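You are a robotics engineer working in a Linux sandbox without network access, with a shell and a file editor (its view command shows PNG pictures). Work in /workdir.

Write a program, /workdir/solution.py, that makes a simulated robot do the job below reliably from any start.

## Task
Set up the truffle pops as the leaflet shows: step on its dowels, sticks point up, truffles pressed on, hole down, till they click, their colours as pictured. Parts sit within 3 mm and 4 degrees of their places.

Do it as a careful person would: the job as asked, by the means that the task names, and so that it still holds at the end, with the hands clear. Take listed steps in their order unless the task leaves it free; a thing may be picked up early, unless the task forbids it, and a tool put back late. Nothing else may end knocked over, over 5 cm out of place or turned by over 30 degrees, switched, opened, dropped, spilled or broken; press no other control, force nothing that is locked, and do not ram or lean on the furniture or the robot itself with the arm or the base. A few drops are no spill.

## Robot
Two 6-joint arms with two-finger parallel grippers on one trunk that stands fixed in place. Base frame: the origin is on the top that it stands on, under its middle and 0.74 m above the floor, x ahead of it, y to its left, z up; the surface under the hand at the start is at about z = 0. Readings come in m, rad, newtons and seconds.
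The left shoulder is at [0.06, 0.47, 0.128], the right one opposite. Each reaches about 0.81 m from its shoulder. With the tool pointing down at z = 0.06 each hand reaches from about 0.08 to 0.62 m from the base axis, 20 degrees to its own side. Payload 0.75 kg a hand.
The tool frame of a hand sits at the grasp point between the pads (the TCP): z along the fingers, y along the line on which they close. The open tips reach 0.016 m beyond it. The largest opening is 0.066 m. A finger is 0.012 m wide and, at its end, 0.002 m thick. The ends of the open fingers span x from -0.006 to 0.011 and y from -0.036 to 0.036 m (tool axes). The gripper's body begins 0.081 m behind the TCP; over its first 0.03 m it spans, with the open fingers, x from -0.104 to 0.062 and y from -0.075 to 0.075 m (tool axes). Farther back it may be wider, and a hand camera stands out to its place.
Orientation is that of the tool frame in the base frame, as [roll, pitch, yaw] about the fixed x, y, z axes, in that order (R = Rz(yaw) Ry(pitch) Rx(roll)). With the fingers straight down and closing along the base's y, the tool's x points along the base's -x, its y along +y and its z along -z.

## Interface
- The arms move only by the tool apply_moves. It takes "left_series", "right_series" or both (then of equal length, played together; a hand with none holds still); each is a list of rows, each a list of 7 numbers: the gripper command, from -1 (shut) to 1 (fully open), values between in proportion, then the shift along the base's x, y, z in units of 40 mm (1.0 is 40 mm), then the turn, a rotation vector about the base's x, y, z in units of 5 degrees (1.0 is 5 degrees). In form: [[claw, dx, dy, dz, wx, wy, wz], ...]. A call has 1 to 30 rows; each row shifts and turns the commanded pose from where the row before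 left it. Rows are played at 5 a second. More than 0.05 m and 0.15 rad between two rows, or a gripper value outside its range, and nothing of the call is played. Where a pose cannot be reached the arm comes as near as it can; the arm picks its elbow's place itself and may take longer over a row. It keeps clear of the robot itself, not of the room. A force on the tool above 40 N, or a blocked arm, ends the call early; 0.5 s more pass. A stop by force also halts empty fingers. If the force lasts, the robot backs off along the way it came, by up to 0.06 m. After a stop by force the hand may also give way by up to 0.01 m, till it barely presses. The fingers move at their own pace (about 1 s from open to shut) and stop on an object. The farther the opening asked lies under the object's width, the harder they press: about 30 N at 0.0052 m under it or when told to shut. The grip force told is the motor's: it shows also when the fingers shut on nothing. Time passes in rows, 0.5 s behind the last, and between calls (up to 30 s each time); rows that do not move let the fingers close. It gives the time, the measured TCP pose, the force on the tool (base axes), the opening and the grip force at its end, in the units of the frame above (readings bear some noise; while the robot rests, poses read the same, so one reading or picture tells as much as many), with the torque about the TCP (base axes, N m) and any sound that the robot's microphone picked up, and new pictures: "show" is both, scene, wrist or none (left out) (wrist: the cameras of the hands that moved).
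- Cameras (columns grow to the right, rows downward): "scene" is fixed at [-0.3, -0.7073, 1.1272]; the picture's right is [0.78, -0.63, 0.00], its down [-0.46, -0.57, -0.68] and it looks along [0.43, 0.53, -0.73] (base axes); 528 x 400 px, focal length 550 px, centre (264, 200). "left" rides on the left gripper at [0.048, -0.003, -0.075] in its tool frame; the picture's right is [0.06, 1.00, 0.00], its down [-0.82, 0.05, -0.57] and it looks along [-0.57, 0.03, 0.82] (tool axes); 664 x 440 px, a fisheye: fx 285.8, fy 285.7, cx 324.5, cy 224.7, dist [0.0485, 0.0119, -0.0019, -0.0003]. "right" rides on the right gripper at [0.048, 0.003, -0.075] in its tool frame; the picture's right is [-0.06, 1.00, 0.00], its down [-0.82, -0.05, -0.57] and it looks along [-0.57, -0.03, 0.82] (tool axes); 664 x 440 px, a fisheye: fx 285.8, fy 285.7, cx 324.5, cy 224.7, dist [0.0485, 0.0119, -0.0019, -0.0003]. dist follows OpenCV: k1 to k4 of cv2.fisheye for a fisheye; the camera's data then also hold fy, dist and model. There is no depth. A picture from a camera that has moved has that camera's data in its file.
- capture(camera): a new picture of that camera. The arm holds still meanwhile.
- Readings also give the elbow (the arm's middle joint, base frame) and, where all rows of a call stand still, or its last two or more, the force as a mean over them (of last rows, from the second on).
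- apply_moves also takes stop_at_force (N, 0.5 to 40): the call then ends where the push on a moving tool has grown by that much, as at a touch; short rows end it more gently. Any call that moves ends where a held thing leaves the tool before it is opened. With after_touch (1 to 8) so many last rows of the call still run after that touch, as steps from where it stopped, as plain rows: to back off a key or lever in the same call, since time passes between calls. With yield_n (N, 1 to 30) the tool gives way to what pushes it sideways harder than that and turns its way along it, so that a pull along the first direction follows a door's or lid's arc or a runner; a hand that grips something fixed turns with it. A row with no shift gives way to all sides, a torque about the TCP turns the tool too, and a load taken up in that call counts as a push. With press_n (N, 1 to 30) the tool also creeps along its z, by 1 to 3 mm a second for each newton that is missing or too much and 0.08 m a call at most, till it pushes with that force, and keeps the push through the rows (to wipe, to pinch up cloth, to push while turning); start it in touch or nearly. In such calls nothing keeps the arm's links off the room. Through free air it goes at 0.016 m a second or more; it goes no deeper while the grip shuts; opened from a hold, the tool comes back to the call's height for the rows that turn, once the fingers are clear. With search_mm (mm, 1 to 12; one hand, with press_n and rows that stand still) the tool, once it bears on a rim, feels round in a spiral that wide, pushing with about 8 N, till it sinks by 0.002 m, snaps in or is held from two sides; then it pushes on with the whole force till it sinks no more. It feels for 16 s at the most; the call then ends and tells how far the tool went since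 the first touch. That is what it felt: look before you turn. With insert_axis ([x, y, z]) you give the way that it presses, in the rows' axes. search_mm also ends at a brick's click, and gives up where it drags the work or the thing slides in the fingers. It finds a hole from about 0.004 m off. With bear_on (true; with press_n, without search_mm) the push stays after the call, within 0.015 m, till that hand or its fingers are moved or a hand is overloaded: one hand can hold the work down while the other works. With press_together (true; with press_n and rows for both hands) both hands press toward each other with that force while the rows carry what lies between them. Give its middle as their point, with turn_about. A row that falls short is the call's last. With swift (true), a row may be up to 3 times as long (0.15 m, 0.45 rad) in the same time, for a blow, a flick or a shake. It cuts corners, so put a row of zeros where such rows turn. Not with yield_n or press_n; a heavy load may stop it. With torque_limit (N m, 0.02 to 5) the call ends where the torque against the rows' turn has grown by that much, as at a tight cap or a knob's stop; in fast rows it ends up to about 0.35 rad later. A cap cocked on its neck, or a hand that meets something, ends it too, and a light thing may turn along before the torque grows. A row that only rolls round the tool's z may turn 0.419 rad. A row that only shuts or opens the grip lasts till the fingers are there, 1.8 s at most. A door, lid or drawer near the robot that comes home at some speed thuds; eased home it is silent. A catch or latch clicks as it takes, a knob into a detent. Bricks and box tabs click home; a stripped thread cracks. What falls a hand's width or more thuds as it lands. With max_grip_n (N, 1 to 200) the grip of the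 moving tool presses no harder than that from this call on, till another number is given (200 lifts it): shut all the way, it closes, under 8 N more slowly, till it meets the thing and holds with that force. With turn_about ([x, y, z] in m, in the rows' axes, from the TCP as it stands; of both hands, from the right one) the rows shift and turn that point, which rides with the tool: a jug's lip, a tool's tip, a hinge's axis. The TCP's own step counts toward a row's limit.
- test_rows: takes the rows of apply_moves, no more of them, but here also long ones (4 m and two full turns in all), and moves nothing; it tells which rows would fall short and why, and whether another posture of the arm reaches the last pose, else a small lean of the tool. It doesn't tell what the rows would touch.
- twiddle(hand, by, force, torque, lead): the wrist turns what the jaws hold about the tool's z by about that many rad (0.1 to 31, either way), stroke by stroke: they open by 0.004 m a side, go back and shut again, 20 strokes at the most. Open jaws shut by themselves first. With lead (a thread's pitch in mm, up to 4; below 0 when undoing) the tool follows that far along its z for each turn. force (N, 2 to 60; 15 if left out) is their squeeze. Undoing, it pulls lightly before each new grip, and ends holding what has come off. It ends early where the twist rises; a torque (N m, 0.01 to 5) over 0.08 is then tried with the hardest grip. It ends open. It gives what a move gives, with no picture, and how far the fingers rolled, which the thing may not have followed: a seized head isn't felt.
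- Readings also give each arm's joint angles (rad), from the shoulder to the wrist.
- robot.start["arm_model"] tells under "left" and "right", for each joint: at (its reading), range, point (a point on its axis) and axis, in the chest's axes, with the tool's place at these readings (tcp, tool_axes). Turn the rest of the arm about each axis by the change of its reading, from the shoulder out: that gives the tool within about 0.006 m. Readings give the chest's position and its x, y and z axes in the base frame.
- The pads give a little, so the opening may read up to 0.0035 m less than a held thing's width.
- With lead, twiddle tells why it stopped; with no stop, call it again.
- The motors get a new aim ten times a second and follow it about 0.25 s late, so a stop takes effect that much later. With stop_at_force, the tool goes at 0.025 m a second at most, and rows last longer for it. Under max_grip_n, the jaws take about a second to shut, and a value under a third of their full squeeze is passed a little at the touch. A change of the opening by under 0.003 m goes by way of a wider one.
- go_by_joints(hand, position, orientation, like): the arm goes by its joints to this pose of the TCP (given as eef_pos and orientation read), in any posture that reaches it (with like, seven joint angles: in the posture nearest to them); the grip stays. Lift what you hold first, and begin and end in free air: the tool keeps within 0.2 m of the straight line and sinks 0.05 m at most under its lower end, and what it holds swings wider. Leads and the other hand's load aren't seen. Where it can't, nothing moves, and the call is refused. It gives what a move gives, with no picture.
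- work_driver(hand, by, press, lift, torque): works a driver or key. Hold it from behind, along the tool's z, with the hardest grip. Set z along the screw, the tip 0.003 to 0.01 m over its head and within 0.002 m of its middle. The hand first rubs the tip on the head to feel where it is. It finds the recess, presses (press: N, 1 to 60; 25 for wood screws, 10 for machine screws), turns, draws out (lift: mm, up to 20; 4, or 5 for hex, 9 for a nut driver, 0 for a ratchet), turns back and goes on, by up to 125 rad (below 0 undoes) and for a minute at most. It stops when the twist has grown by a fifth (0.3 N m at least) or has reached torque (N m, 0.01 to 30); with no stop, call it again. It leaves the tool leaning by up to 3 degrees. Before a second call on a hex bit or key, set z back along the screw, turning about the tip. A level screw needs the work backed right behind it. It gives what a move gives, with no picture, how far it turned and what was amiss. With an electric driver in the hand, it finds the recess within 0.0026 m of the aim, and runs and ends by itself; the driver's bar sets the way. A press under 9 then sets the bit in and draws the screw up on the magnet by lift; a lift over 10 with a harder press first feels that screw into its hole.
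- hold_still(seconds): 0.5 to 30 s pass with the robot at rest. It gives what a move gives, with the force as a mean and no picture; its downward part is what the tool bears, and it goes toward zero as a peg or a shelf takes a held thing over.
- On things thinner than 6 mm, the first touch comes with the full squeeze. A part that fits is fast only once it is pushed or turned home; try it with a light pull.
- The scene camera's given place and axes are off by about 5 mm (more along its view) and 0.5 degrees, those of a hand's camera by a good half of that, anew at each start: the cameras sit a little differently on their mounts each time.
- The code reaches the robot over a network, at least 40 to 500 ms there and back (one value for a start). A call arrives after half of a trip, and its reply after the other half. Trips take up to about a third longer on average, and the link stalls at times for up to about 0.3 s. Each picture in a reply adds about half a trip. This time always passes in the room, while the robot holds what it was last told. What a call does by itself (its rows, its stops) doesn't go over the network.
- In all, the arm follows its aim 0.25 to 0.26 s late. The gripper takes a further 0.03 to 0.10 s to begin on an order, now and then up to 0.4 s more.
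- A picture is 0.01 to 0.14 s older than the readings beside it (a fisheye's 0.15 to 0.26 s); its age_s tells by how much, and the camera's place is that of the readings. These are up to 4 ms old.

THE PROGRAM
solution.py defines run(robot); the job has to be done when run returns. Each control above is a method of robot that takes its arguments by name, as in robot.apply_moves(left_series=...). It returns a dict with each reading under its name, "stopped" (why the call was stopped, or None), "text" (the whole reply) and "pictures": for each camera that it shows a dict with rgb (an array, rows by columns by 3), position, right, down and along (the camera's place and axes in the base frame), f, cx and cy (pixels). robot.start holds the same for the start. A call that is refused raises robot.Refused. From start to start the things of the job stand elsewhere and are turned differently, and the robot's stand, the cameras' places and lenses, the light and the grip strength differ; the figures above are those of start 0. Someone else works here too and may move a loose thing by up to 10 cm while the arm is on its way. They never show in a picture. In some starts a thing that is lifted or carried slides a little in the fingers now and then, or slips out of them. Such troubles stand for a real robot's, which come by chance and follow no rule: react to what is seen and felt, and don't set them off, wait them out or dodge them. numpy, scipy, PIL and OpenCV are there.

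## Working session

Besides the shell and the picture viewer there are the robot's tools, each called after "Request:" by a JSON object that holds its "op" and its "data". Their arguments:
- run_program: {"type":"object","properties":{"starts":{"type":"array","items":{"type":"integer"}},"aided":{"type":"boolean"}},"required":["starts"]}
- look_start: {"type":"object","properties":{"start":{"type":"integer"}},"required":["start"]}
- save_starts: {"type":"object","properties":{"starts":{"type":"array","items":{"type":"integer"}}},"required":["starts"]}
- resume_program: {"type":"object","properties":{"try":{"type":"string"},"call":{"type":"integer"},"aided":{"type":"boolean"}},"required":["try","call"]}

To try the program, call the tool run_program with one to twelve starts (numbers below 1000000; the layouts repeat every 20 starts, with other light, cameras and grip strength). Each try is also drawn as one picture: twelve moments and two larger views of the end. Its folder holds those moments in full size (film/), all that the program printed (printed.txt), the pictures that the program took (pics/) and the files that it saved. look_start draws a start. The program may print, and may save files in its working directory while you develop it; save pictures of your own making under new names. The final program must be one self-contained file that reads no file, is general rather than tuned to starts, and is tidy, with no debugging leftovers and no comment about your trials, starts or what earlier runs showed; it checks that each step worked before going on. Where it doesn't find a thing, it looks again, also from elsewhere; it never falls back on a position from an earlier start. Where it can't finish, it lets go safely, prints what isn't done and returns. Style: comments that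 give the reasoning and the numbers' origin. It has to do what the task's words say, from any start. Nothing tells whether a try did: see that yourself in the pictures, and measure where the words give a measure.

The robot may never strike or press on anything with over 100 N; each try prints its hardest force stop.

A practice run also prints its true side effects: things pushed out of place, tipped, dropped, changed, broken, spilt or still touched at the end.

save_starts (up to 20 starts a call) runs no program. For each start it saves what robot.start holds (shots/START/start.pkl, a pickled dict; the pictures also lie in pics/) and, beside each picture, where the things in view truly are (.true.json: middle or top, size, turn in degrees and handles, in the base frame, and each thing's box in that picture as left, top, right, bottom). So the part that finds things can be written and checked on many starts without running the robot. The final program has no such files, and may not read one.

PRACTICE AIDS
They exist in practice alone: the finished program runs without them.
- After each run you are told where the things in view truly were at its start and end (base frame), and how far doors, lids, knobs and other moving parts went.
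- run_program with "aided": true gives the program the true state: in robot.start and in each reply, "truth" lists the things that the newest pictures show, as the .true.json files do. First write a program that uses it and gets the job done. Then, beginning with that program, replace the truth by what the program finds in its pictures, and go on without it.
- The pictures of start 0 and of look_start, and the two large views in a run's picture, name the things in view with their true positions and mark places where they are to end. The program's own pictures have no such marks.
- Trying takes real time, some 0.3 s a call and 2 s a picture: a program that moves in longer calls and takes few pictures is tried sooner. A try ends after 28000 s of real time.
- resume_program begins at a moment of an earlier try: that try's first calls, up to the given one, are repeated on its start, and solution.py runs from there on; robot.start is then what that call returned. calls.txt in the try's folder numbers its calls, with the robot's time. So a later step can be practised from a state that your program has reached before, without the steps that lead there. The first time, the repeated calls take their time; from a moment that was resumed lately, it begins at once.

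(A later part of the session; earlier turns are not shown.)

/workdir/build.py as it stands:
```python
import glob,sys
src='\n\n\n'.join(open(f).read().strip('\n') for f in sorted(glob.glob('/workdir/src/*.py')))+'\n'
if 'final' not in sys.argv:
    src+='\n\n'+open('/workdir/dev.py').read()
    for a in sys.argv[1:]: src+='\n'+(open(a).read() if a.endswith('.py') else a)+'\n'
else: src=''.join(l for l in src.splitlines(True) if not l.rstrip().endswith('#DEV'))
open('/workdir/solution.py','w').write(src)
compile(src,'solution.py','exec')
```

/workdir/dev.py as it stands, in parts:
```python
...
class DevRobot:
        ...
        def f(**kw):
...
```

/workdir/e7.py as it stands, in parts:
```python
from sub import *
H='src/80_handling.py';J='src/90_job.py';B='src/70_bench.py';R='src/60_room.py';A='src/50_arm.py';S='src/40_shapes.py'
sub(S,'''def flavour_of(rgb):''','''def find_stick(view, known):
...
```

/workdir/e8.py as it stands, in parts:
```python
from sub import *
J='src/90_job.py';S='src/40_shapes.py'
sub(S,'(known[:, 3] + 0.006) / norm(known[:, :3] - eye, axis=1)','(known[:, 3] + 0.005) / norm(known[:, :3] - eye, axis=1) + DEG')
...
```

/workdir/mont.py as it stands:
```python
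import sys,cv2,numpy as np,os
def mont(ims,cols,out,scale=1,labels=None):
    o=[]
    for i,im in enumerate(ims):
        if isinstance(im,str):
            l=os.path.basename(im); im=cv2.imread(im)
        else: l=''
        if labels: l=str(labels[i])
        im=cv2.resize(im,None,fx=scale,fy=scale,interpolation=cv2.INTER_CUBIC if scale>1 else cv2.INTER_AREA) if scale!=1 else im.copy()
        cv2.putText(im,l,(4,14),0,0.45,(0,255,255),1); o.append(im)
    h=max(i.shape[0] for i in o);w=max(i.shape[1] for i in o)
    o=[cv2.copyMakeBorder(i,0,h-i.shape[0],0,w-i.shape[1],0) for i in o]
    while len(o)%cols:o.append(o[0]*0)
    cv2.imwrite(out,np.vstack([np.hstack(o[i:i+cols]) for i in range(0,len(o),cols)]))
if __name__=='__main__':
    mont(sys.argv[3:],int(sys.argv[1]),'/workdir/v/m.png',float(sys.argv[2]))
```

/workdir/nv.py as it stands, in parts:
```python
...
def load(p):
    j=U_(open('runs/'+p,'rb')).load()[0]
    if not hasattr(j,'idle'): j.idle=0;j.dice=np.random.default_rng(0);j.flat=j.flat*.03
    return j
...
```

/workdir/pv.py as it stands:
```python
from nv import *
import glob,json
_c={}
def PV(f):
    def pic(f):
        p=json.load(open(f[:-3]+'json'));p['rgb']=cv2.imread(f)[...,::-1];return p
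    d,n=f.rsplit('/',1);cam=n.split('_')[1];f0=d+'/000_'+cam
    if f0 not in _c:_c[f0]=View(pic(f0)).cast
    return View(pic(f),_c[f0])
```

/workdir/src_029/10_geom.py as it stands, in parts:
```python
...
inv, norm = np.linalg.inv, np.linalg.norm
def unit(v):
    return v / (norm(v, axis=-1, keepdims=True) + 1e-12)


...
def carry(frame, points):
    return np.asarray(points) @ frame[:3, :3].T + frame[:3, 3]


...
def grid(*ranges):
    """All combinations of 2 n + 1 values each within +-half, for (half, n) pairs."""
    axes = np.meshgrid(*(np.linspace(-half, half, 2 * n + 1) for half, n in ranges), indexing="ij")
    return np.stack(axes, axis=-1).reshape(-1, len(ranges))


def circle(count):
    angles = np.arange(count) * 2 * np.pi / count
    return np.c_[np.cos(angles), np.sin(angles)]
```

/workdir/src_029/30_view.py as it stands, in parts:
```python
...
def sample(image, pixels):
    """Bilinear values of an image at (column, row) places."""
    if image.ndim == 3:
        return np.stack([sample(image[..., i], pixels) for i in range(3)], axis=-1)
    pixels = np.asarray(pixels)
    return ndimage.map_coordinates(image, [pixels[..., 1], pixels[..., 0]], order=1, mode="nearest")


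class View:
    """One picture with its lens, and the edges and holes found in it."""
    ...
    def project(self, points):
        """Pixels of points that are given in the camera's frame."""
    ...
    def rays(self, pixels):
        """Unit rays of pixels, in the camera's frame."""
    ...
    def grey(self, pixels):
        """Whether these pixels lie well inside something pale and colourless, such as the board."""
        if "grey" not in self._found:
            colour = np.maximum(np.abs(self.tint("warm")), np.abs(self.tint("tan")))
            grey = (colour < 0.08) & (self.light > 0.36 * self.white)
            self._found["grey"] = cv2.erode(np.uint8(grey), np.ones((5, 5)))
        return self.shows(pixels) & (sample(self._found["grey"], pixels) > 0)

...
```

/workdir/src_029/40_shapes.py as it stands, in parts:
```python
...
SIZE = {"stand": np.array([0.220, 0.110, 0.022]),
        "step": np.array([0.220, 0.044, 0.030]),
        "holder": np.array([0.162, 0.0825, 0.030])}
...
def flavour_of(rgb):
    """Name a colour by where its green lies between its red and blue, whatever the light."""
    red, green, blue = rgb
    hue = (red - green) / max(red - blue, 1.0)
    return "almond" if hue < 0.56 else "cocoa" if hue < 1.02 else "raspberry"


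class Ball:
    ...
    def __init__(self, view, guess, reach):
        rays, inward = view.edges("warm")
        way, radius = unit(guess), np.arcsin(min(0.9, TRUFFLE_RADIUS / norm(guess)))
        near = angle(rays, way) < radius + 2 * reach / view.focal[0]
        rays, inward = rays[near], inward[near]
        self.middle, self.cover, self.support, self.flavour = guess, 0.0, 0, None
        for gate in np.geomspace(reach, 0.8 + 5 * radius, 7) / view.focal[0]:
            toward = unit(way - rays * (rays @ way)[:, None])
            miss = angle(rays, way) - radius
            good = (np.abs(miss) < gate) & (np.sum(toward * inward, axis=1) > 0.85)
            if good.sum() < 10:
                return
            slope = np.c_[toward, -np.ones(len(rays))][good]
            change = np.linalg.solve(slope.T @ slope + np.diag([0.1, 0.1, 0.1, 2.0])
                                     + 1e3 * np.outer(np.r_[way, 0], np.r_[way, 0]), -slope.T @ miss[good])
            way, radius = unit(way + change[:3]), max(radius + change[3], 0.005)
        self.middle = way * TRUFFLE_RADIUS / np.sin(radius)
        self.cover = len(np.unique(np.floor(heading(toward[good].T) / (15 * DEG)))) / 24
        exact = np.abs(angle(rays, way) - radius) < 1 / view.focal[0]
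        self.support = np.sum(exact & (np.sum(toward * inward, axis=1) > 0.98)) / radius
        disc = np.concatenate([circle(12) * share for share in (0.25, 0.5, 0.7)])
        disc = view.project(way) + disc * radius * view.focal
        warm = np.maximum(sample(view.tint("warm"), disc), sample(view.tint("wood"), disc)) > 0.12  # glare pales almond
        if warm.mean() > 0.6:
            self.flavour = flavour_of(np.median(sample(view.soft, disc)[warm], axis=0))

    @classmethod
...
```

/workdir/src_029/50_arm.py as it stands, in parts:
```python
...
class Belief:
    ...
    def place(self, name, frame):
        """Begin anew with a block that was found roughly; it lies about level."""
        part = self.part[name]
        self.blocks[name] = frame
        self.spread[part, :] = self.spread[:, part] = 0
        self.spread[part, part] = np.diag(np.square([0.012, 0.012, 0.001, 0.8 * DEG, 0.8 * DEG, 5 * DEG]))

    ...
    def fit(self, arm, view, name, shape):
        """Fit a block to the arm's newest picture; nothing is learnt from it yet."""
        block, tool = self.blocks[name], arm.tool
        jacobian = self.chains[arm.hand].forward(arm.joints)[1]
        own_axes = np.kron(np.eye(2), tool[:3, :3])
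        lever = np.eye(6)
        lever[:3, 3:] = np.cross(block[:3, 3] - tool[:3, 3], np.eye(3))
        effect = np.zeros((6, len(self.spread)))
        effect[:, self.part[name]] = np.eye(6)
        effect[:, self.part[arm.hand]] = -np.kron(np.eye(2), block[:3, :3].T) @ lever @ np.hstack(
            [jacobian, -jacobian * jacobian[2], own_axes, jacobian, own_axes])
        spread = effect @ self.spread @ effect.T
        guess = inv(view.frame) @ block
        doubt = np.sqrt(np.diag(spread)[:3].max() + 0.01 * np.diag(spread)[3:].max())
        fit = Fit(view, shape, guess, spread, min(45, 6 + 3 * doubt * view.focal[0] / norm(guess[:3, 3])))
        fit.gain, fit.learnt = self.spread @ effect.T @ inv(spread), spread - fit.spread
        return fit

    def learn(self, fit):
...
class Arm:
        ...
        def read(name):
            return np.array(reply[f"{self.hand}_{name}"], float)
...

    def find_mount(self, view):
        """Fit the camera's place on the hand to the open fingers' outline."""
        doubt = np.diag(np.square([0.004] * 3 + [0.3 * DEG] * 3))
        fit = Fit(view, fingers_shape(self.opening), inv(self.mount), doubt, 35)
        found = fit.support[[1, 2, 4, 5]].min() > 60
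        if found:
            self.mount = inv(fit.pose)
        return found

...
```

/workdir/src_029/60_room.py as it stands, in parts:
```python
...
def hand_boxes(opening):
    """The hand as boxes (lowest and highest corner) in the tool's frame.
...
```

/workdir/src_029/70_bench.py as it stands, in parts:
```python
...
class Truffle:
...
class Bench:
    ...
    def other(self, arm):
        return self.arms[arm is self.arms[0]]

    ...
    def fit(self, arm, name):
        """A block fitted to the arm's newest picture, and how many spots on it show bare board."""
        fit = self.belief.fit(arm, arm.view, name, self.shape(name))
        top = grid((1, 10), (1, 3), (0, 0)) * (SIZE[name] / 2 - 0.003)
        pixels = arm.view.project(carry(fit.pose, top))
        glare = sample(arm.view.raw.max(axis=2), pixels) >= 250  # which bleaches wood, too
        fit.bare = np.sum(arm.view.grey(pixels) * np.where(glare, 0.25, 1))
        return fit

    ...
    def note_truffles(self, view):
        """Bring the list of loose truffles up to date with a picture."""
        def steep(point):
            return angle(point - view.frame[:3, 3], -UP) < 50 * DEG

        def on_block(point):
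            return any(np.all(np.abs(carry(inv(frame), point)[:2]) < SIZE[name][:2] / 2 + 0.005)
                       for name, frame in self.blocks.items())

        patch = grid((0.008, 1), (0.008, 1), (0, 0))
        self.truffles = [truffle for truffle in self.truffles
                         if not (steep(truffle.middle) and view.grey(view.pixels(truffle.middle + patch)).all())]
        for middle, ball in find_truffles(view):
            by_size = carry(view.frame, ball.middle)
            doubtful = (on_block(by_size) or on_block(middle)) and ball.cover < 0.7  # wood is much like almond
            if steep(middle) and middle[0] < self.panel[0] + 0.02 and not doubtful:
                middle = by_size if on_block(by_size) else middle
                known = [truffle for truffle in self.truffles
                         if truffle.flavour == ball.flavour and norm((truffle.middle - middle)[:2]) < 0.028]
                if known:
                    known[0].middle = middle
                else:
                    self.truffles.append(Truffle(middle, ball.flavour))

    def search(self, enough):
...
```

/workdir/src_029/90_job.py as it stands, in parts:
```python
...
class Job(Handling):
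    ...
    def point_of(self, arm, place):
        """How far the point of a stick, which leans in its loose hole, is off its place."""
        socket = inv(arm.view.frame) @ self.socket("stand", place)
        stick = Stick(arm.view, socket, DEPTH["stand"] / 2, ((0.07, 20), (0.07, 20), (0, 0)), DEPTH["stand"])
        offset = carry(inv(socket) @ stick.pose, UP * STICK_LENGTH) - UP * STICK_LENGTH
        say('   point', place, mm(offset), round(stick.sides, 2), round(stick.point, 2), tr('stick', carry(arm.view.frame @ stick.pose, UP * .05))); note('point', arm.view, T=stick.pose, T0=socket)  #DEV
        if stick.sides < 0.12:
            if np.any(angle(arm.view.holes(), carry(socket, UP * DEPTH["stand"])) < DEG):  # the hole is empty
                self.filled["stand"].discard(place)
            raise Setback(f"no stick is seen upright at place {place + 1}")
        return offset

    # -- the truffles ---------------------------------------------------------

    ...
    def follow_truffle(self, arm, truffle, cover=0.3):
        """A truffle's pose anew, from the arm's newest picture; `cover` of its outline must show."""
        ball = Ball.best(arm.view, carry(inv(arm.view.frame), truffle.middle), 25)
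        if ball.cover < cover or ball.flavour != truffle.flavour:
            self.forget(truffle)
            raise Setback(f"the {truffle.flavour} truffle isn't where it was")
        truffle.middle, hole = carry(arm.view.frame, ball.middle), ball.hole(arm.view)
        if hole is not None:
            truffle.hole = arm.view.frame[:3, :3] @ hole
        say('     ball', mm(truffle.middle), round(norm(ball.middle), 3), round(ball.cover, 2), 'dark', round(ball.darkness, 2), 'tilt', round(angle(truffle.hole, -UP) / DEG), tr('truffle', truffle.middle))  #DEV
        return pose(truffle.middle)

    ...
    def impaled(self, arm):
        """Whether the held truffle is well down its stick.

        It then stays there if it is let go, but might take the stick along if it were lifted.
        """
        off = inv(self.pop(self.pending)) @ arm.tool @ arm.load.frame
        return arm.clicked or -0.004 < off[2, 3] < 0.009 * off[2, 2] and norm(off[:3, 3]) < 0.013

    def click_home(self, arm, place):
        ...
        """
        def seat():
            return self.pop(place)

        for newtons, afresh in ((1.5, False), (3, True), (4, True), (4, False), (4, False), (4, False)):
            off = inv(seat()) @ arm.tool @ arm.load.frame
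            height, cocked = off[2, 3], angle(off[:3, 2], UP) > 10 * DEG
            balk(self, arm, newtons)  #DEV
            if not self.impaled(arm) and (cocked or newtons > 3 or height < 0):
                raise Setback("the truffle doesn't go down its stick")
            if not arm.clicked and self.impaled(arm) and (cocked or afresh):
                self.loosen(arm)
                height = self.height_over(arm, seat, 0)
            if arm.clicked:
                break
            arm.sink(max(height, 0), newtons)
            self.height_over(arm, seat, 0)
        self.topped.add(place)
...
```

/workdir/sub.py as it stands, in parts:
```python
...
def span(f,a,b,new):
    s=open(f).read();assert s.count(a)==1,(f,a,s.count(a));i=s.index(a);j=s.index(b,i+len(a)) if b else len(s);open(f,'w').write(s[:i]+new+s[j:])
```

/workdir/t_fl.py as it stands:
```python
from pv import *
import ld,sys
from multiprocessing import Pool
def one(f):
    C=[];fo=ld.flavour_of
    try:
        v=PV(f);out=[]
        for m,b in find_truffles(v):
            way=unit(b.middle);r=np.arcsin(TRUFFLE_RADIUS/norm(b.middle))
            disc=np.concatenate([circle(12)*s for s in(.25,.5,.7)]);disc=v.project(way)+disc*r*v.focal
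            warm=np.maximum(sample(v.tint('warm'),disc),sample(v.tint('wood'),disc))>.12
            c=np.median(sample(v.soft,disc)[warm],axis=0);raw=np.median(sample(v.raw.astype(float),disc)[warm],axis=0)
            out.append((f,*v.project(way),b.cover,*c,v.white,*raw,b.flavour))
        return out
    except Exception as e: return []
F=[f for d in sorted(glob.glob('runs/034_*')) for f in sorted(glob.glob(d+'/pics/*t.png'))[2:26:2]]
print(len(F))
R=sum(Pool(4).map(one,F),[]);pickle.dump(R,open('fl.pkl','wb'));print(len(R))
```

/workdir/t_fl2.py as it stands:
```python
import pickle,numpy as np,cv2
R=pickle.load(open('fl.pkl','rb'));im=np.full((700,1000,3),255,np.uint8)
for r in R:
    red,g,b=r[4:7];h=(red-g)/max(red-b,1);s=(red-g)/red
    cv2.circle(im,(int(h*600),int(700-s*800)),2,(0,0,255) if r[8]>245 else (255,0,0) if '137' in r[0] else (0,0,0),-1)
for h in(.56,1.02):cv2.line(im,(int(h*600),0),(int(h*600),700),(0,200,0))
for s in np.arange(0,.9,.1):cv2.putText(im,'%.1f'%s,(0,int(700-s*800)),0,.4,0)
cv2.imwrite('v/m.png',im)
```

View /workdir/v/m.png

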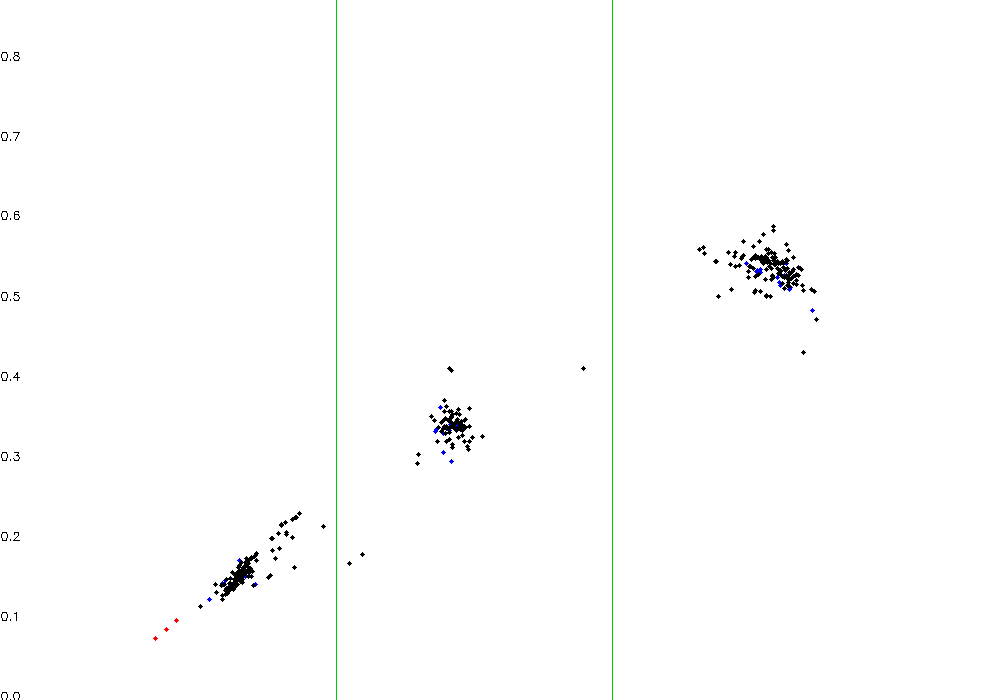

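```bash
cd /workdir && sed -i "s/\[2:26:2\]/[2:140]/" t_fl.py && time python3 t_fl.py && python3 t_fl2.py && cp v/m.png v/m2.png && cat > t_fl3.py <<'E'
import pickle,numpy as np,cv2
R=pickle.load(open('fl.pkl','rb'));T=[]
C=np.array([[.41,.15],[.75,.34],[1.28,.54]])
for r in R:
    red,g,b=r[4:7];h=(red-g)/max(red-b,1);s=(red-g)/red;k=h+2*s
    if .53<h<.66 or .88<h<1.12 or (r[-1]=='cocoa' and not .27<s<.42):
        im=cv2.imread(r[0]);c=cv2.getRectSubPix(im,(80,80),(float(r[1]),float(r[2])));c=cv2.resize(c,(160,160))
        cv2.putText(c,f'{r[0][14:17]} {r[0].split("/")[-1][:5]} {r[-1][0]}',(2,12),0,.45,(0,255,0));cv2.putText(c,f'h{h:.2f} s{s:.2f} c{r[3]:.2f}',(2,154),0,.45,(0,255,0));T.append(c)
print(len(T));T=T[:48];T+=[T[0]*0]*(-len(T)%8)
cv2.imwrite('v/m.png',np.vstack([np.hstack(T[i:i+8]) for i in range(0,len(T),8)]))
E
python3 t_fl3.py; grep -n "flavour_of" src/*.py; grep -n "def read_leaflet" -A36 src/40_shapes.py
```

```text
1656
3082
49
src/40_shapes.py:217:def flavour_of(rgb):
src/40_shapes.py:251:            self.flavour = flavour_of(np.median(sample(view.soft, disc)[warm], axis=0))
src/40_shapes.py:399:        return ([flavour_of(sample(view.soft, middles[i] + core).mean(axis=0)) for i in discs[order]],
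373:def read_leaflet(view):
374-    """The eight flavours in the panel FROM ABOVE and the panel's middle, or None.
375-
376-    That panel is the one blue patch that encloses eight coloured discs. It shows the step's
377-    row on top, so its left to right is the stand's x.
378-    """
379-    blue = (view.tint("blue") > 0.09).astype(np.uint8)
380-    for outline in cv2.findContours(blue, cv2.RETR_EXTERNAL, cv2.CHAIN_APPROX_SIMPLE)[0]:
381-        hull = cv2.convexHull(outline)
382-        area = cv2.contourArea(hull)
383-        if area < 600:
384-            continue
385-        panel = cv2.fillConvexPoly(np.zeros_like(blue), hull, 1)
386-        _, _, boxes, middles = cv2.connectedComponentsWithStats(panel * (view.tint("warm") > 0.1))
387-        discs = np.array([i for i in range(1, len(boxes)) if boxes[i, cv2.CC_STAT_AREA] > area / 120])
388-        if len(discs) != 8:
389-            continue
390-        rays = view.rays(middles[discs]) @ view.frame[:3, :3].T
391-        left, high = rays[:, 1] / rays[:, 0], rays[:, 2] / rays[:, 0]
392-        order = np.concatenate([row[np.argsort(-left[row])] for row in np.argsort(-high).reshape(2, 4)])
393-        seen = np.c_[left, high][order]
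394-        mapping = cv2.findHomography(seen, PLACES[:, :2].copy())[0]
395-        if mapping is None or np.abs(cv2.perspectiveTransform(seen[None], mapping) - PLACES[:, :2]).max() > 0.004:
396-            continue
397-        core = circle(8) * np.sqrt(area) * 0.03
398-        ahead = 0.067 / (seen[::4, 0] - seen[3::4, 0]).mean()  # a printed row is 67 mm long
399-        return ([flavour_of(sample(view.soft, middles[i] + core).mean(axis=0)) for i in discs[order]],
400-                view.frame[:3, 3] + ahead * np.r_[1, seen.mean(axis=0)])
401-    return None
402-
real	1m24.629s
user	2m27.649s
sys	0m16.272s
```

View /workdir/v/m.png

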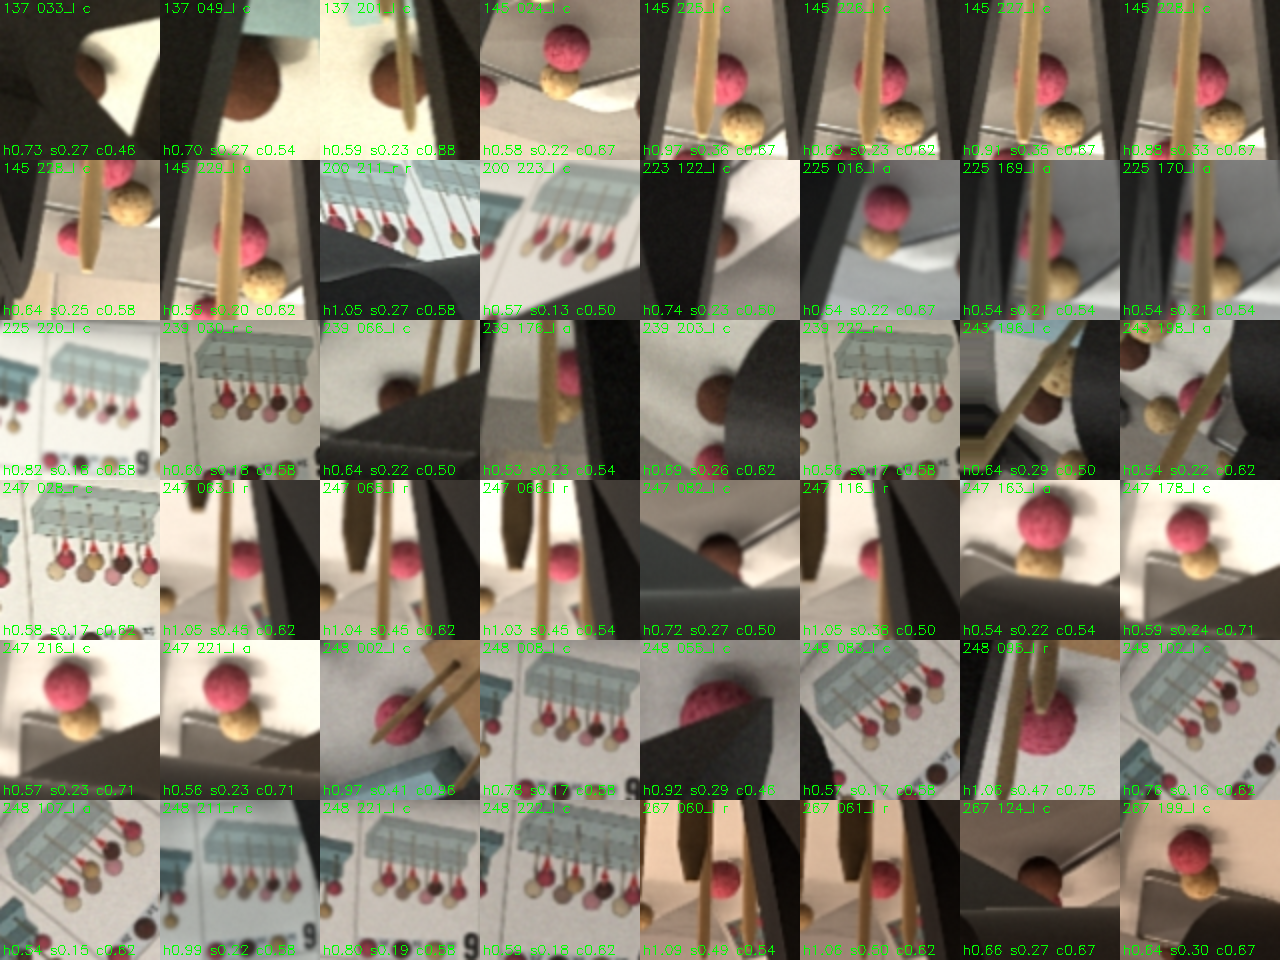

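```bash
cd /workdir && cat sub.py && cat > e.py <<'E'
from sub import *
E
python3 - <<'E'
import re
def sub(f,a,b):
    s=open('src/'+f).read();assert s.count(a)==1,(f,a,s.count(a));open('src/'+f,'w').write(s.replace(a,b))
sub('40_shapes.py','''        if warm.mean() > 0.6:
            self.flavour = flavour_of(np.median(sample(view.soft, disc)[warm], axis=0))
''','''        if warm.mean() > 0.6:  # by vote, since raspberry and a stick in front of it would blend to cocoa
            votes = [flavour_of(rgb) for rgb in sample(view.soft, disc)[warm]]
            self.flavour = max(votes, key=votes.count)
''')
sub('70_bench.py','''                if known:
                    known[0].middle = middle
                else:
                    self.truffles.append(Truffle(middle, ball.flavour))
''','''                if not known:
                    self.truffles.append(Truffle(middle, ball.flavour))
                self.seen_at((known or self.truffles)[-1], middle)

    def seen_at(self, truffle, middle):
        """Move a truffle in the list. Two can't lie in one place, so any other there was a mistake."""
        truffle.middle = middle
        self.truffles = [other for other in self.truffles if other is truffle or norm(other.middle - middle) > 0.018]
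''')
sub('90_job.py','''        truffle.middle, hole = carry(arm.view.frame, ball.middle), ball.hole(arm.view)
''','''        self.seen_at(truffle, carry(arm.view.frame, ball.middle))
        hole = ball.hole(arm.view)
''')
sub('90_job.py','''        """How far the point of a stick, which leans in its loose hole, is off its place."""
''','''        """How far the point of a stick, which leans in its loose hole, is off its place.

        It gives 3 mm at most: a stick that leans its full 4 mm can yield inward, but not outward.
        """
''')
sub('90_job.py','''        return offset

    # -- the truffles''','''        return offset * 0.003 / max(norm(offset), 0.003)

    # -- the truffles''')
sub('90_job.py','arm.clicked or -0.004 < off','arm.clicked or -0.003 < off')
sub('90_job.py','''            if not self.impaled(arm) and (cocked or newtons > 3 or height < 0):
''','''            rolled = cocked or arm.load.skin is None  # as it does where the point has met it beside the hole
            if not self.impaled(arm) and (rolled or newtons > 3 or height < 0):
''')
E
grep -n "def note_truffles" -A36 src/70_bench.py
```

```text
def sub(f,a,b):
    s=open(f).read();assert s.count(a)==1,(f,a,s.count(a));open(f,'w').write(s.replace(a,b))
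def span(f,a,b,new):
    s=open(f).read();assert s.count(a)==1,(f,a,s.count(a));i=s.index(a);j=s.index(b,i+len(a)) if b else len(s);open(f,'w').write(s[:i]+new+s[j:])
308:    def note_truffles(self, view):
309-        """Bring the list of loose truffles up to date with a picture."""
310-        def steep(point):
311-            return angle(point - view.frame[:3, 3], -UP) < 50 * DEG
312-
313-        def on_block(point):
314-            return any(np.all(np.abs(carry(inv(frame), point)[:2]) < SIZE[name][:2] / 2 + 0.005)
315-                       for name, frame in self.blocks.items())
316-
317-        patch = grid((0.008, 1), (0.008, 1), (0, 0))
318-        self.truffles = [truffle for truffle in self.truffles
319-                         if not (steep(truffle.middle) and view.grey(view.pixels(truffle.middle + patch)).all())]
320-        for middle, ball in find_truffles(view):
321-            by_size = carry(view.frame, ball.middle)
322-            doubtful = (on_block(by_size) or on_block(middle)) and ball.cover < 0.7  # wood is much like almond
323-            if steep(middle) and middle[0] < self.panel[0] + 0.02 and not doubtful:
324-                middle = by_size if on_block(by_size) else middle
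325-                known = [truffle for truffle in self.truffles
326-                         if truffle.flavour == ball.flavour and norm((truffle.middle - middle)[:2]) < 0.028]
327-                if not known:
328-                    self.truffles.append(Truffle(middle, ball.flavour))
329-                self.seen_at((known or self.truffles)[-1], middle)
330-
331-    def seen_at(self, truffle, middle):
332-        """Move a truffle in the list. Two can't lie in one place, so any other there was a mistake."""
333-        truffle.middle = middle
334-        self.truffles = [other for other in self.truffles if other is truffle or norm(other.middle - middle) > 0.018]
335-
336-    def search(self, enough):
337-        """Note the truffles, the flat free spots and the leaflet, strip by strip, till `enough()`."""
338-        for arm in self.sweep():
339-            view = arm.view
340-            self.note_truffles(view)
341-            rough = ndimage.maximum_filter(view.roughness(), 11)
342-            for half in (0.012, 0.02, 0.03):
343-                pixels = view.pixels(SPOTS[:, None] + grid((half, 3), (half, 3), (0, 0)))
344-                smooth = np.all(view.grey(pixels) & (sample(rough, pixels) < 0.025), axis=1)
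```

```bash
cd /workdir && grep -h -B3 "SETBACK" runs/034_start145/log.txt | cut -c1-150; for d in runs/034_*; do echo $d $(tail -1 $d/log.txt | cut -c1-16) $(grep -c Setback $d/printed.txt); done; grep -c . runs/034_start281/log.txt; grep -E "LAY|TRUFFLE|SETBACK|MISSED|AGAIN" runs/034_start281/log.txt | cut -c1-100
```

```text
[52 143]    sight holder False bare 11.0 edges 813 surprise 0.4
[52 143]       fit l holder e813 h0 s0.2 [-0.1  0.2 -0.2] [-0.  0.  0.]
[52 143]    sight holder False bare 11.0 edges 813 surprise 0.2
[52 143] SETBACK the holder isn't where it was 
--
[64 173]    sight holder False bare 11.0 edges 763 surprise 0.9
[64 173]       fit l holder e758 h0 s0.6 [ 0.9 -0.1 -0.5] [-0.5  0.1  0.1]
[64 173]    sight holder False bare 11.0 edges 758 surprise 0.6
[64 173] SETBACK the holder isn't where it was 
--
[91 235]    sight holder False bare 8.0 edges 1022 surprise 1.1
[91 235]       fit l holder e1019 h0 s0.9 [ 1.1  1.3 -1. ] [-0.  -0.2  0. ]
[91 235]    sight holder False bare 8.0 edges 1019 surprise 0.9
[91 235] SETBACK the holder isn't where it was 
runs/034_start136 [485 1202] END T 0
runs/034_start137 [931 2519] END F 20
runs/034_start145 [568 1354] END T 3
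runs/034_start200 [484 1228] END T 0
runs/034_start223 [531 1301] END T 1
runs/034_start225 [479 1192] END T 0
runs/034_start239 [403 1002] END T 0
runs/034_start243 [531 1429] END T 1
runs/034_start247 [461 1156] END T 0
runs/034_start248 [465 1207] END T 0
runs/034_start267 [737 1986] END F 21
runs/034_start281 [761 1870] END T 0
742
[204 490] TRUFFLE right almond -> 0 lean 28
[231 557] TRUFFLE right raspberry -> 1 lean 12
[252 609] TRUFFLE right cocoa -> 2 lean 5
[276 670] TRUFFLE right almond -> 3 lean -36
[286 698] LAY [ 350. -220.   29.] tilt 79
[299 726] TRUFFLE right almond -> 3 lean -10
[316 767] LAY [ 350. -220.   29.] tilt 79
[329 796] TRUFFLE right almond -> 3 lean -25
[346 838] LAY [ 310. -200.   29.] tilt 79
[359 867] TRUFFLE right almond -> 3 lean -25
[376 911] LAY [ 350. -220.   29.] tilt 35
[388 941] TRUFFLE right almond -> 3 lean -10
[398 970] LAY [ 310. -200.   29.] tilt 49
[411 998] TRUFFLE right almond -> 3 lean -25
[428 1041] LAY [ 310. -200.   29.] tilt 23
[442 1073] TRUFFLE right almond -> 3 lean -10
[452 1099] LAY [ 330. -220.   29.] tilt 0
[464 1126] TRUFFLE right almond -> 3 lean 5
[488 1188] TRUFFLE right raspberry -> 4 lean 12
[512 1249] TRUFFLE right cocoa -> 5 lean 20
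[537 1314] TRUFFLE right almond -> 6 lean 12
[554 1354] LAY [ 350. -220.   29.] tilt 79
[569 1385] TRUFFLE right almond -> 6 lean -36
[587 1430] LAY [ 350. -220.   29.] tilt 79
[601 1461] TRUFFLE right almond -> 6 lean -36
[612 1494] LAY [ 330. -220.   29.] tilt 74
[626 1528] TRUFFLE right almond -> 6 lean -36
[636 1555] LAY [ 350. -220.   29.] tilt 26
[649 1584] TRUFFLE right almond -> 6 lean -10
[666 1626] LAY [ 330. -220.   29.] tilt 79
[680 1658] TRUFFLE right almond -> 6 lean -25
[698 1700] LAY [ 350. -220.   29.] tilt 12
[710 1729] TRUFFLE right almond -> 6 lean 12
[732 1785] TRUFFLE right raspberry -> 7 lean 20
```

```bash
cd /workdir && python3 mont.py 2 1 runs/034_start145/im/0052_left.jpg runs/034_start145/im/0091_left.jpg; awk -F'[[ ]' '$2>=274 && $2<=380' runs/034_start281/log.txt | grep -v " fit " | cut -c1-120 | head -90
```

```text
[274 663]    POP 2 None
[276 670]      ball [ 240.1 -480.2   17.5] 0.201 1.0 dark 0.59 tilt 154 None
[276 670]    merit -95.0
[276 670] TRUFFLE right almond -> 3 lean -36
[278 677]      ball [ 242.7 -480.7   19.4] 0.146 1.0 dark 0.48 tilt 155 None
[279 679]      ball [ 243.3 -480.4   19.3] 0.097 1.0 dark 0.49 tilt 154 None
[280 680]      ball [ 243.6 -480.2   19.5] 0.087 1.0 dark 0.49 tilt 154 None
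[281 682]    grip truffle tries 1 miss [-1.  -0.3 -0.2] opening 0.03
[281 682]      ball [ 243.4 -479.9   19.6] 0.087 0.67 dark 0.49 tilt 154 None
[286 698]    hole left 0 0.79 0.9350164 None
[286 698]    hole right 0 0.71 0.28533733 None
[286 698]    hole off [-2.4 -0.2 -4.4] tilt 50
[286 698]    merit 29.5
[286 698] LAY [ 350. -220.   29.] tilt 79
[288 707]       skin 0.84
[288 707]    load moved [ 0.1  0.2 -1.6] [ 0.3 -1.1  0.8]
[294 716]    laid [ 354.4 -218.9   35.4] [-1.3 -0.8  9.2] None
[297 720]    lies None
[299 726]      ball [ 362.2 -221.7   34.9] 0.186 0.96 dark 0.89 tilt 78 None
[299 726]    merit -73.1
[299 726] TRUFFLE right almond -> 3 lean -10
[301 730]      ball [ 362.5 -221.    35.5] 0.146 1.0 dark 0.92 tilt 78 None
[302 733]      ball [ 362.6 -220.8   36.1] 0.095 0.92 dark 0.99 tilt 78 None
[303 734]      ball [ 363.1 -220.1   36.3] 0.086 0.67 dark 0.92 tilt 78 None
[304 736]    grip truffle tries 1 miss [-1.   0.8 -0.9] opening 0.0308
[304 736]      ball [ 362.5 -221.    36.5] 0.086 0.54 dark 0.94 tilt 78 None
[309 752]    hole left 0 0.79 0.9408952 None
[309 752]    hole right 0 0.75 0.9228499 None
[312 757]    hole left 0 1.0 0.9261019 None
[312 757]    hole right 0 0.71 1.002057 None
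[316 767]    hole left 180 1.0 0.8648819 None
[316 767]    hole right 180 0.83 0.9279958 None
[316 767]    merit 39.8
[316 767] LAY [ 350. -220.   29.] tilt 79
[324 788]    laid [ 351.8 -219.    35.3] [-0.6 -1.3 10.9] None
[327 793]    lies None
[329 796]      ball [ 357.  -205.6   35.6] 0.188 0.96 dark 0.61 tilt 131 None
[329 796]    merit -89.2
[329 796] TRUFFLE right almond -> 3 lean -25
[331 801]      ball [ 358.2 -204.4   37.5] 0.147 0.96 dark 0.78 tilt 131 None
[332 804]      ball [ 358.8 -203.8   36.5] 0.097 1.0 dark 0.77 tilt 131 None
[333 805]      ball [ 358.2 -204.2   37.1] 0.088 1.0 dark 0.76 tilt 131 None
[334 807]    grip truffle tries 1 miss [-1.3 -0.2  0.1] opening 0.0308
[334 807]      ball [ 358.7 -204.    37.1] 0.087 0.62 dark 0.85 tilt 131 None
[339 822]    hole left 0 0.88 0.8788844 None
[339 822]    hole right 0 0.75 0.9417902 None
[342 828]    hole left 0 1.0 0.7561893 None
[342 828]    hole right 0 0.71 1.0174501 None
[346 838]    hole left 180 1.0 0.9288211 None
[346 838]    hole right 180 0.83 1.0098523 None
[346 838]    merit 39.5
[346 838] LAY [ 310. -200.   29.] tilt 79
[354 859]    laid [ 312.6 -200.2   35.9] [-0.1 -1.1 12.5] None
[357 863]    lies None
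[359 867]      ball [ 313.8 -203.3   35.4] 0.18 0.79 dark 0.91 tilt 78 None
[359 867]    merit -52.3
[359 867] TRUFFLE right almond -> 3 lean -25
[361 874]      ball [ 315.1 -202.7   35.9] 0.152 1.0 dark 0.88 tilt 78 None
[362 876]      ball [ 315.4 -201.9   35.9] 0.097 1.0 dark 1.0 tilt 78 None
[363 878]      ball [ 315.6 -201.7   36. ] 0.086 1.0 dark 0.98 tilt 78 None
[364 879]    grip truffle tries 1 miss [ 0.3  0.1 -0.4] opening 0.03
[364 879]      ball [ 315.6 -201.9   36.4] 0.086 0.79 dark 1.0 tilt 78 None
[369 895]    hole left 0 0.88 0.88279736 None
[369 895]    hole right 0 0.75 0.9329571 None
[372 901]    hole left 0 1.0 0.8318854 None
[372 901]    hole right 0 0.75 0.9910359 None
[376 911]    hole left 180 1.0 0.28682837 None
[376 911]    hole off [-5.7 26.2 31.1] tilt 103
[376 911]    merit 68.9
[376 911] LAY [ 350. -220.   29.] tilt 35
```

View /workdir/v/m.png

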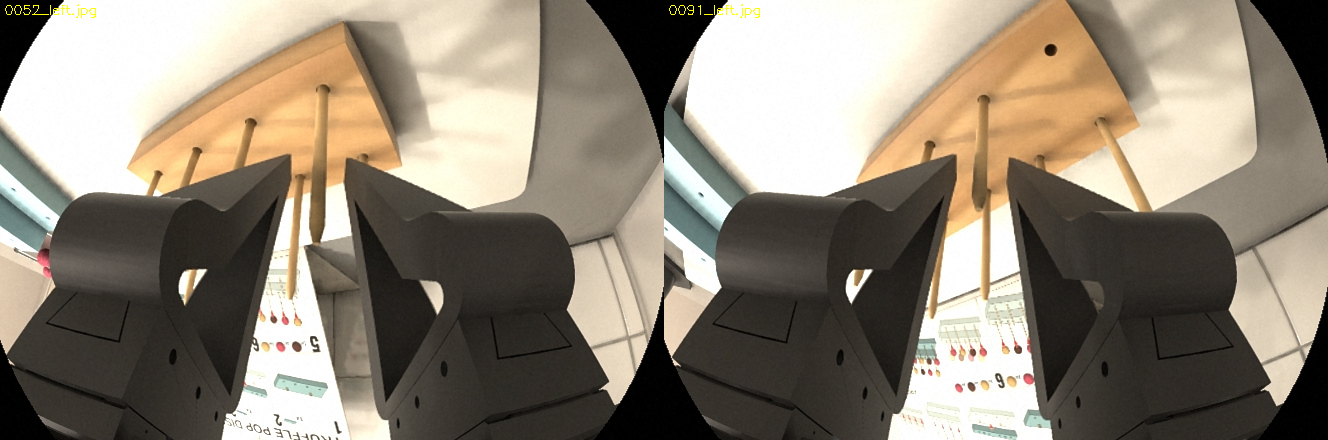

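```bash
cd /workdir && cat src/60_room.py; grep -n "def fingers_shape" -A22 src/40_shapes.py; grep -n "\.grey(" src/*.py
```

```text
# ---------------------------------------------------------------------------
# Keeping clear of things
# ---------------------------------------------------------------------------

WALL_Y = 0.595  # a wall may stand beside the counter, 14 cm beyond a shoulder


def hand_boxes(opening):
    """The hand as boxes (lowest and highest corner) in the tool's frame.

    Measured in side views from the other hand: wedge-shaped fingers with the 8 mm that they close
    by, their carriages, the rail, the small camera, the large housing opposite it, and the wrist.
    """
    depth = np.array([16, 8, 0, -10, -20, -30, -40, -57]) / 1000
    width = np.array([7.5, 10.5, 14, 18, 22, 26, 31]) / 1000
    thickness = np.array([5, 8.5, 13, 17.5, 21.5, 25, 28]) / 1000
    boxes = []
    for side in (-1, 1):
        for near, far, x, y in [*zip(depth, depth[1:], width, thickness), (-0.057, -0.081, 0.022, 0.030)]:
            across = sorted([side * max(opening / 2 - 0.008, 0), side * (opening / 2 + y)])
            boxes.append([[-x, across[0], far], [x, across[1], near]])
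    boxes += [[[-0.038, -0.077, -0.115], [0.028, 0.077, -0.081]],
              [[0.028, -0.012, -0.096], [0.064, 0.012, -0.070]],
              [[-0.115, -0.026, -0.160], [-0.038, 0.026, -0.103]],
              [[-0.040, -0.040, -0.230], [0.040, 0.040, -0.115]]]
    return np.array(boxes)


def beads(points, radius):
    """Obstacles are balls: rows of x, y, z and radius."""
    points = np.reshape(points, (-1, 3))
    return np.c_[points, np.full(len(points), radius)]


def block_beads(frame, size):
    steps = [np.linspace(-s / 2, s / 2, int(s / 0.011) + 2) for s in size[:2]]
    return beads(carry(frame, [[x, y, 0] for x in steps[0] for y in steps[1]]), 0.001)


def stick_beads(foot):
    return beads(carry(foot, np.outer(np.linspace(0.002, STICK_LENGTH - 0.002, 13), UP)), STICK_RADIUS)


def extent(tool, boxes, way):
    """How far along a direction the farthest corner lies of boxes that ride on the tool."""
    return tool[:3, 3] @ way + (boxes * (way @ tool[:3, :3])).max(axis=1).sum(axis=1).max()


def lowest(tool, boxes):
    return -extent(tool, boxes, -UP)


def clearance(tool, boxes, obstacles):
    """The least gap between boxes that ride on the tool and the obstacles, up to 3 cm."""
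    local, margin = carry(inv(tool), obstacles[:, :3]), obstacles[:, 3:] + 0.03
    near = np.all((local + margin > boxes[:, 0].min(axis=0)) & (local - margin < boxes[:, 1].max(axis=0)), axis=1)
    outside = np.maximum(boxes[:, 0] - local[near, None], local[near, None] - boxes[:, 1])
    gaps = norm(np.maximum(outside, 0), axis=2) + np.minimum(outside.max(axis=2), 0) - obstacles[near, 3:]
    return gaps.min(initial=0.03)


class Load:
    """What a hand holds: a step, stick or truffle, and its pose in the tool's frame.

    A truffle's frame lies in its middle, with the hole along -z.
    """

    # The height in its frame at which it is gripped, and how far out on the fingers that lies.
    GRIP = {"step": (-0.006, 0.0), "stick": (0.078, 0.005), "truffle": (0.0, 0.0035)}
    OPENING = {"step": 0.053, "stick": 0.019, "truffle": 0.045}  # 4 to 7 mm to spare on each side
    SQUEEZE = {"step": 0.034, "stick": 0.0, "truffle": 0.023}  # full force, but too little to flick it away
    WIDTH = {"step": (0.038, 0.047), "stick": (0.0015, 0.007), "truffle": (0.026, 0.035)}  # as it reads

    def __init__(self, kind, frame, flavour=None):
        self.kind, self.frame, self.flavour = kind, frame, flavour
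        self.origin, self.tries = None, 0  # its pose when it was taken; how often it was offered up since
        self.skin = None  # a truffle's, for as long as it is sure where the hole faces

    @classmethod
    def hold(cls, kind, lean):
        """The pose in the tool's frame of an upright thing that is taken `lean` degrees aslant."""
        height, depth = cls.GRIP[kind]
        return pose(UP * depth) @ inv(pose(UP * height, tool_axes(0, lean * DEG)))

    def fills(self, opening):
        return self.WIDTH[self.kind][0] < opening < self.WIDTH[self.kind][1]

    def boxes(self):
        points, half = {"step": (grid((0.1, 4), (0.008, 1), (0, 0)) - UP * 0.015, 0.015),
                        "stick": (grid((0, 0), (0, 0), (0.047, 5)) + UP * 0.05, 0.004),
                        "truffle": (np.zeros((1, 3)), 0.014)}[self.kind]
        return carry(self.frame, points)[:, None] + [[-half], [half]]
62:def fingers_shape(opening):
63-    """Three edges of each finger: its end, its far inner edge and its near outer edge."""
64-    corners = np.array([[4.8, 0, 16], [-4.8, 0, 16], [-25.2, 5.6, -40], [4.85, 1.55, 16], [12.95, 19.6, -25]])
65-
66-    def shape(eye):
67-        fingers = [(corners / 1000 + Y * opening / 2) * [1, side, 1] for side in (-1, 1)]
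68-        edges = [facing(f[[[0, 1], [1, 2], [3, 4]]], eye, f.mean(axis=0)) for f in fingers]
69-        return {"dark": np.concatenate(edges)}, []
70-    return shape
71-
72-
73-def find_block(view, name, taken=None):
74-    """Where a block of this size and colour best fits the picture, to about a centimetre.
75-
76-    The picture is laid out on the plane of the block's top, and a rectangle that wants the
77-    colour inside and none round it is tried at each place and turn. `taken` is the stand's pose
78-    when the step, which has the same colour, is sought. Gives the pose, or None.
79-    """
80-    cell = 0.005
81-    x, y = np.meshgrid(np.arange(-0.02, 0.64, cell), np.arange(-0.56, 0.56, cell), indexing="ij")
82-    points = np.dstack([x, y, np.full_like(x, TOP_Z[name] - 0.008)])
83-    pixels = view.pixels(points)
84-    tint, tan = (sample(view.tint(kind), pixels) for kind in (COLOUR[name], "tan"))
src/70_bench.py:194:        fit.bare = np.sum(arm.view.grey(pixels) * np.where(glare, 0.25, 1))
src/70_bench.py:319:                         if not (steep(truffle.middle) and view.grey(view.pixels(truffle.middle + patch)).all())]
src/70_bench.py:344:                smooth = np.all(view.grey(pixels) & (sample(rough, pixels) < 0.025), axis=1)
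```

```bash
cd /workdir && python3 - <<'E'
from sub import *
sub('src/50_arm.py','''    def find_mount(self, view):
''','''    def hides(self, points):
        """Whether the fingers cover these points, which are given in the camera's frame."""
        fingers = hand_boxes(self.opening)[:16]
        sights = carry(self.mount, unit(points)[:, None] * np.linspace(0.03, 0.11, 17)[:, None])[:, :, None]
        return np.all((fingers[:, 0] < sights) & (sights < fingers[:, 1]), axis=3).any(axis=(1, 2))

    def find_mount(self, view):
''')
sub('src/70_bench.py','''        top = grid((1, 10), (1, 3), (0, 0)) * (SIZE[name] / 2 - 0.003)
        pixels = arm.view.project(carry(fit.pose, top))
''','''        top = carry(fit.pose, grid((1, 10), (1, 3), (0, 0)) * (SIZE[name] / 2 - 0.003))
        pixels = arm.view.project(top)[~arm.hides(top)]  # in a bright picture the fingers are grey
''')
E
python3 build.py && cat > t_hd.py <<'E'
from pv import *
ck=sorted(glob.glob('runs/034_start145/ck/*.pkl'),key=lambda f:int(f.split('/')[-1][:-4]))[2];j=load(ck[5:]);a=j.arms[0];a.opening=.019
v=PV(sorted(glob.glob('runs/034_start145/pics/*left.png'))[0]);im=cv2.imread('runs/034_start145/im/0052_left.jpg')
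px=np.dstack(np.meshgrid(range(0,664,6),range(0,440,6))).reshape(-1,2);h=a.hides(v.rays(px)*.2)
for p in px[h]:cv2.circle(im,tuple(map(int,p)),1,(0,0,255),-1)
cv2.imwrite('v/m.png',im)
print(np.sum(v.grey(np.zeros((0,2)))*np.where(sample(v.raw.max(axis=2),np.zeros((0,2)))>=250,.25,1)))
E
python3 t_hd.py
```

```text
0.0
```

View /workdir/v/m.png

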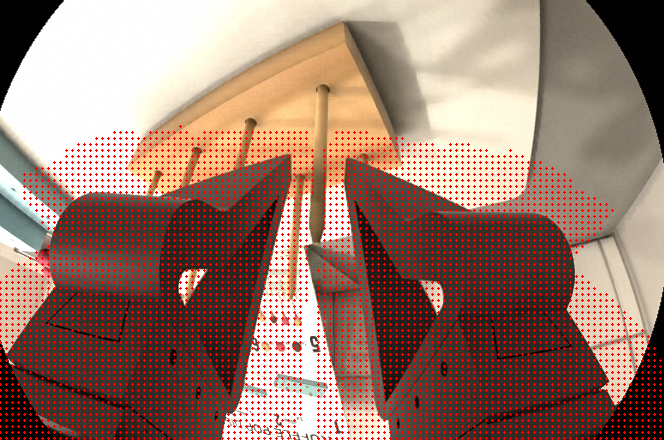

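```bash
cd /workdir && python3 - <<'E'
from sub import *
sub('src/50_arm.py','"""Whether the fingers cover these points, which are given in the camera\'s frame."""','"""Whether the fingers may cover these points, which are given in the camera\'s frame."""')
span('src/70_bench.py','''        pixels = arm.view.project(top)[~arm''','''        return fit
''','''        pixels = arm.view.project(top)
        finger = arm.hides(top) & (sample(arm.view.light, pixels) < 0.55 * arm.view.white)  # grey if overexposed
        glare = sample(arm.view.raw.max(axis=2), pixels) >= 250  # which bleaches wood, too
        fit.bare = np.sum((arm.view.grey(pixels) & ~finger) * np.where(glare, 0.25, 1))
''')
E
sed -n 188,200p src/70_bench.py; python3 build.py && cat > t_hd.py <<'E'
from pv import *
import json
f0='runs/034_start145/pics/000_left.png';c=PV(f0).cast
for n in('0052','0091'):
    p=json.load(open(f0[:-3]+'json'));p['rgb']=cv2.imread(f'runs/034_start145/im/{n}_left.jpg')[...,::-1];v=View(p,c)
    print(v.white,(v.light[165:200:6,240:290:8]/v.white).round(2))
E
python3 t_hd.py
```

```text
    def fit(self, arm, name):
        """A block fitted to the arm's newest picture, and how many spots on it show bare board."""
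        fit = self.belief.fit(arm, arm.view, name, self.shape(name))
        top = carry(fit.pose, grid((1, 10), (1, 3), (0, 0)) * (SIZE[name] / 2 - 0.003))
        pixels = arm.view.project(top)
        finger = arm.hides(top) & (sample(arm.view.light, pixels) < 0.55 * arm.view.white)  # grey if overexposed
        glare = sample(arm.view.raw.max(axis=2), pixels) >= 250  # which bleaches wood, too
        fit.bare = np.sum((arm.view.grey(pixels) & ~finger) * np.where(glare, 0.25, 1))
        return fit

    def sight(self, arm, name, least=0):
        """Learn from the arm's newest picture where a block is. False if it isn't there."""
        fit = self.fit(arm, name)
211.80602 [[0.51 0.65 0.42 0.42 0.42 0.32 0.32]
 [0.43 0.43 0.41 0.41 0.32 0.32 0.33]
 [0.42 0.41 0.4  0.33 0.3  0.32 0.33]
 [0.41 0.4  0.36 0.29 0.31 0.31 0.35]
 [0.39 0.38 0.27 0.29 0.3  0.32 0.54]
 [0.37 0.24 0.27 0.29 0.3  0.32 0.83]]
216.91 [[0.89 0.78 0.43 0.41 0.41 0.31 0.28]
 [0.41 0.41 0.4  0.41 0.36 0.28 0.28]
 [0.39 0.4  0.39 0.37 0.27 0.28 0.29]
 [0.39 0.38 0.38 0.26 0.28 0.29 0.29]
 [0.38 0.38 0.26 0.27 0.27 0.29 0.32]
 [0.36 0.26 0.25 0.27 0.28 0.27 0.55]]
```

```bash
cd /workdir && rm -rf src_035 && cp -r src src_035 && python3 build.py
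```

```text
(no output)
```

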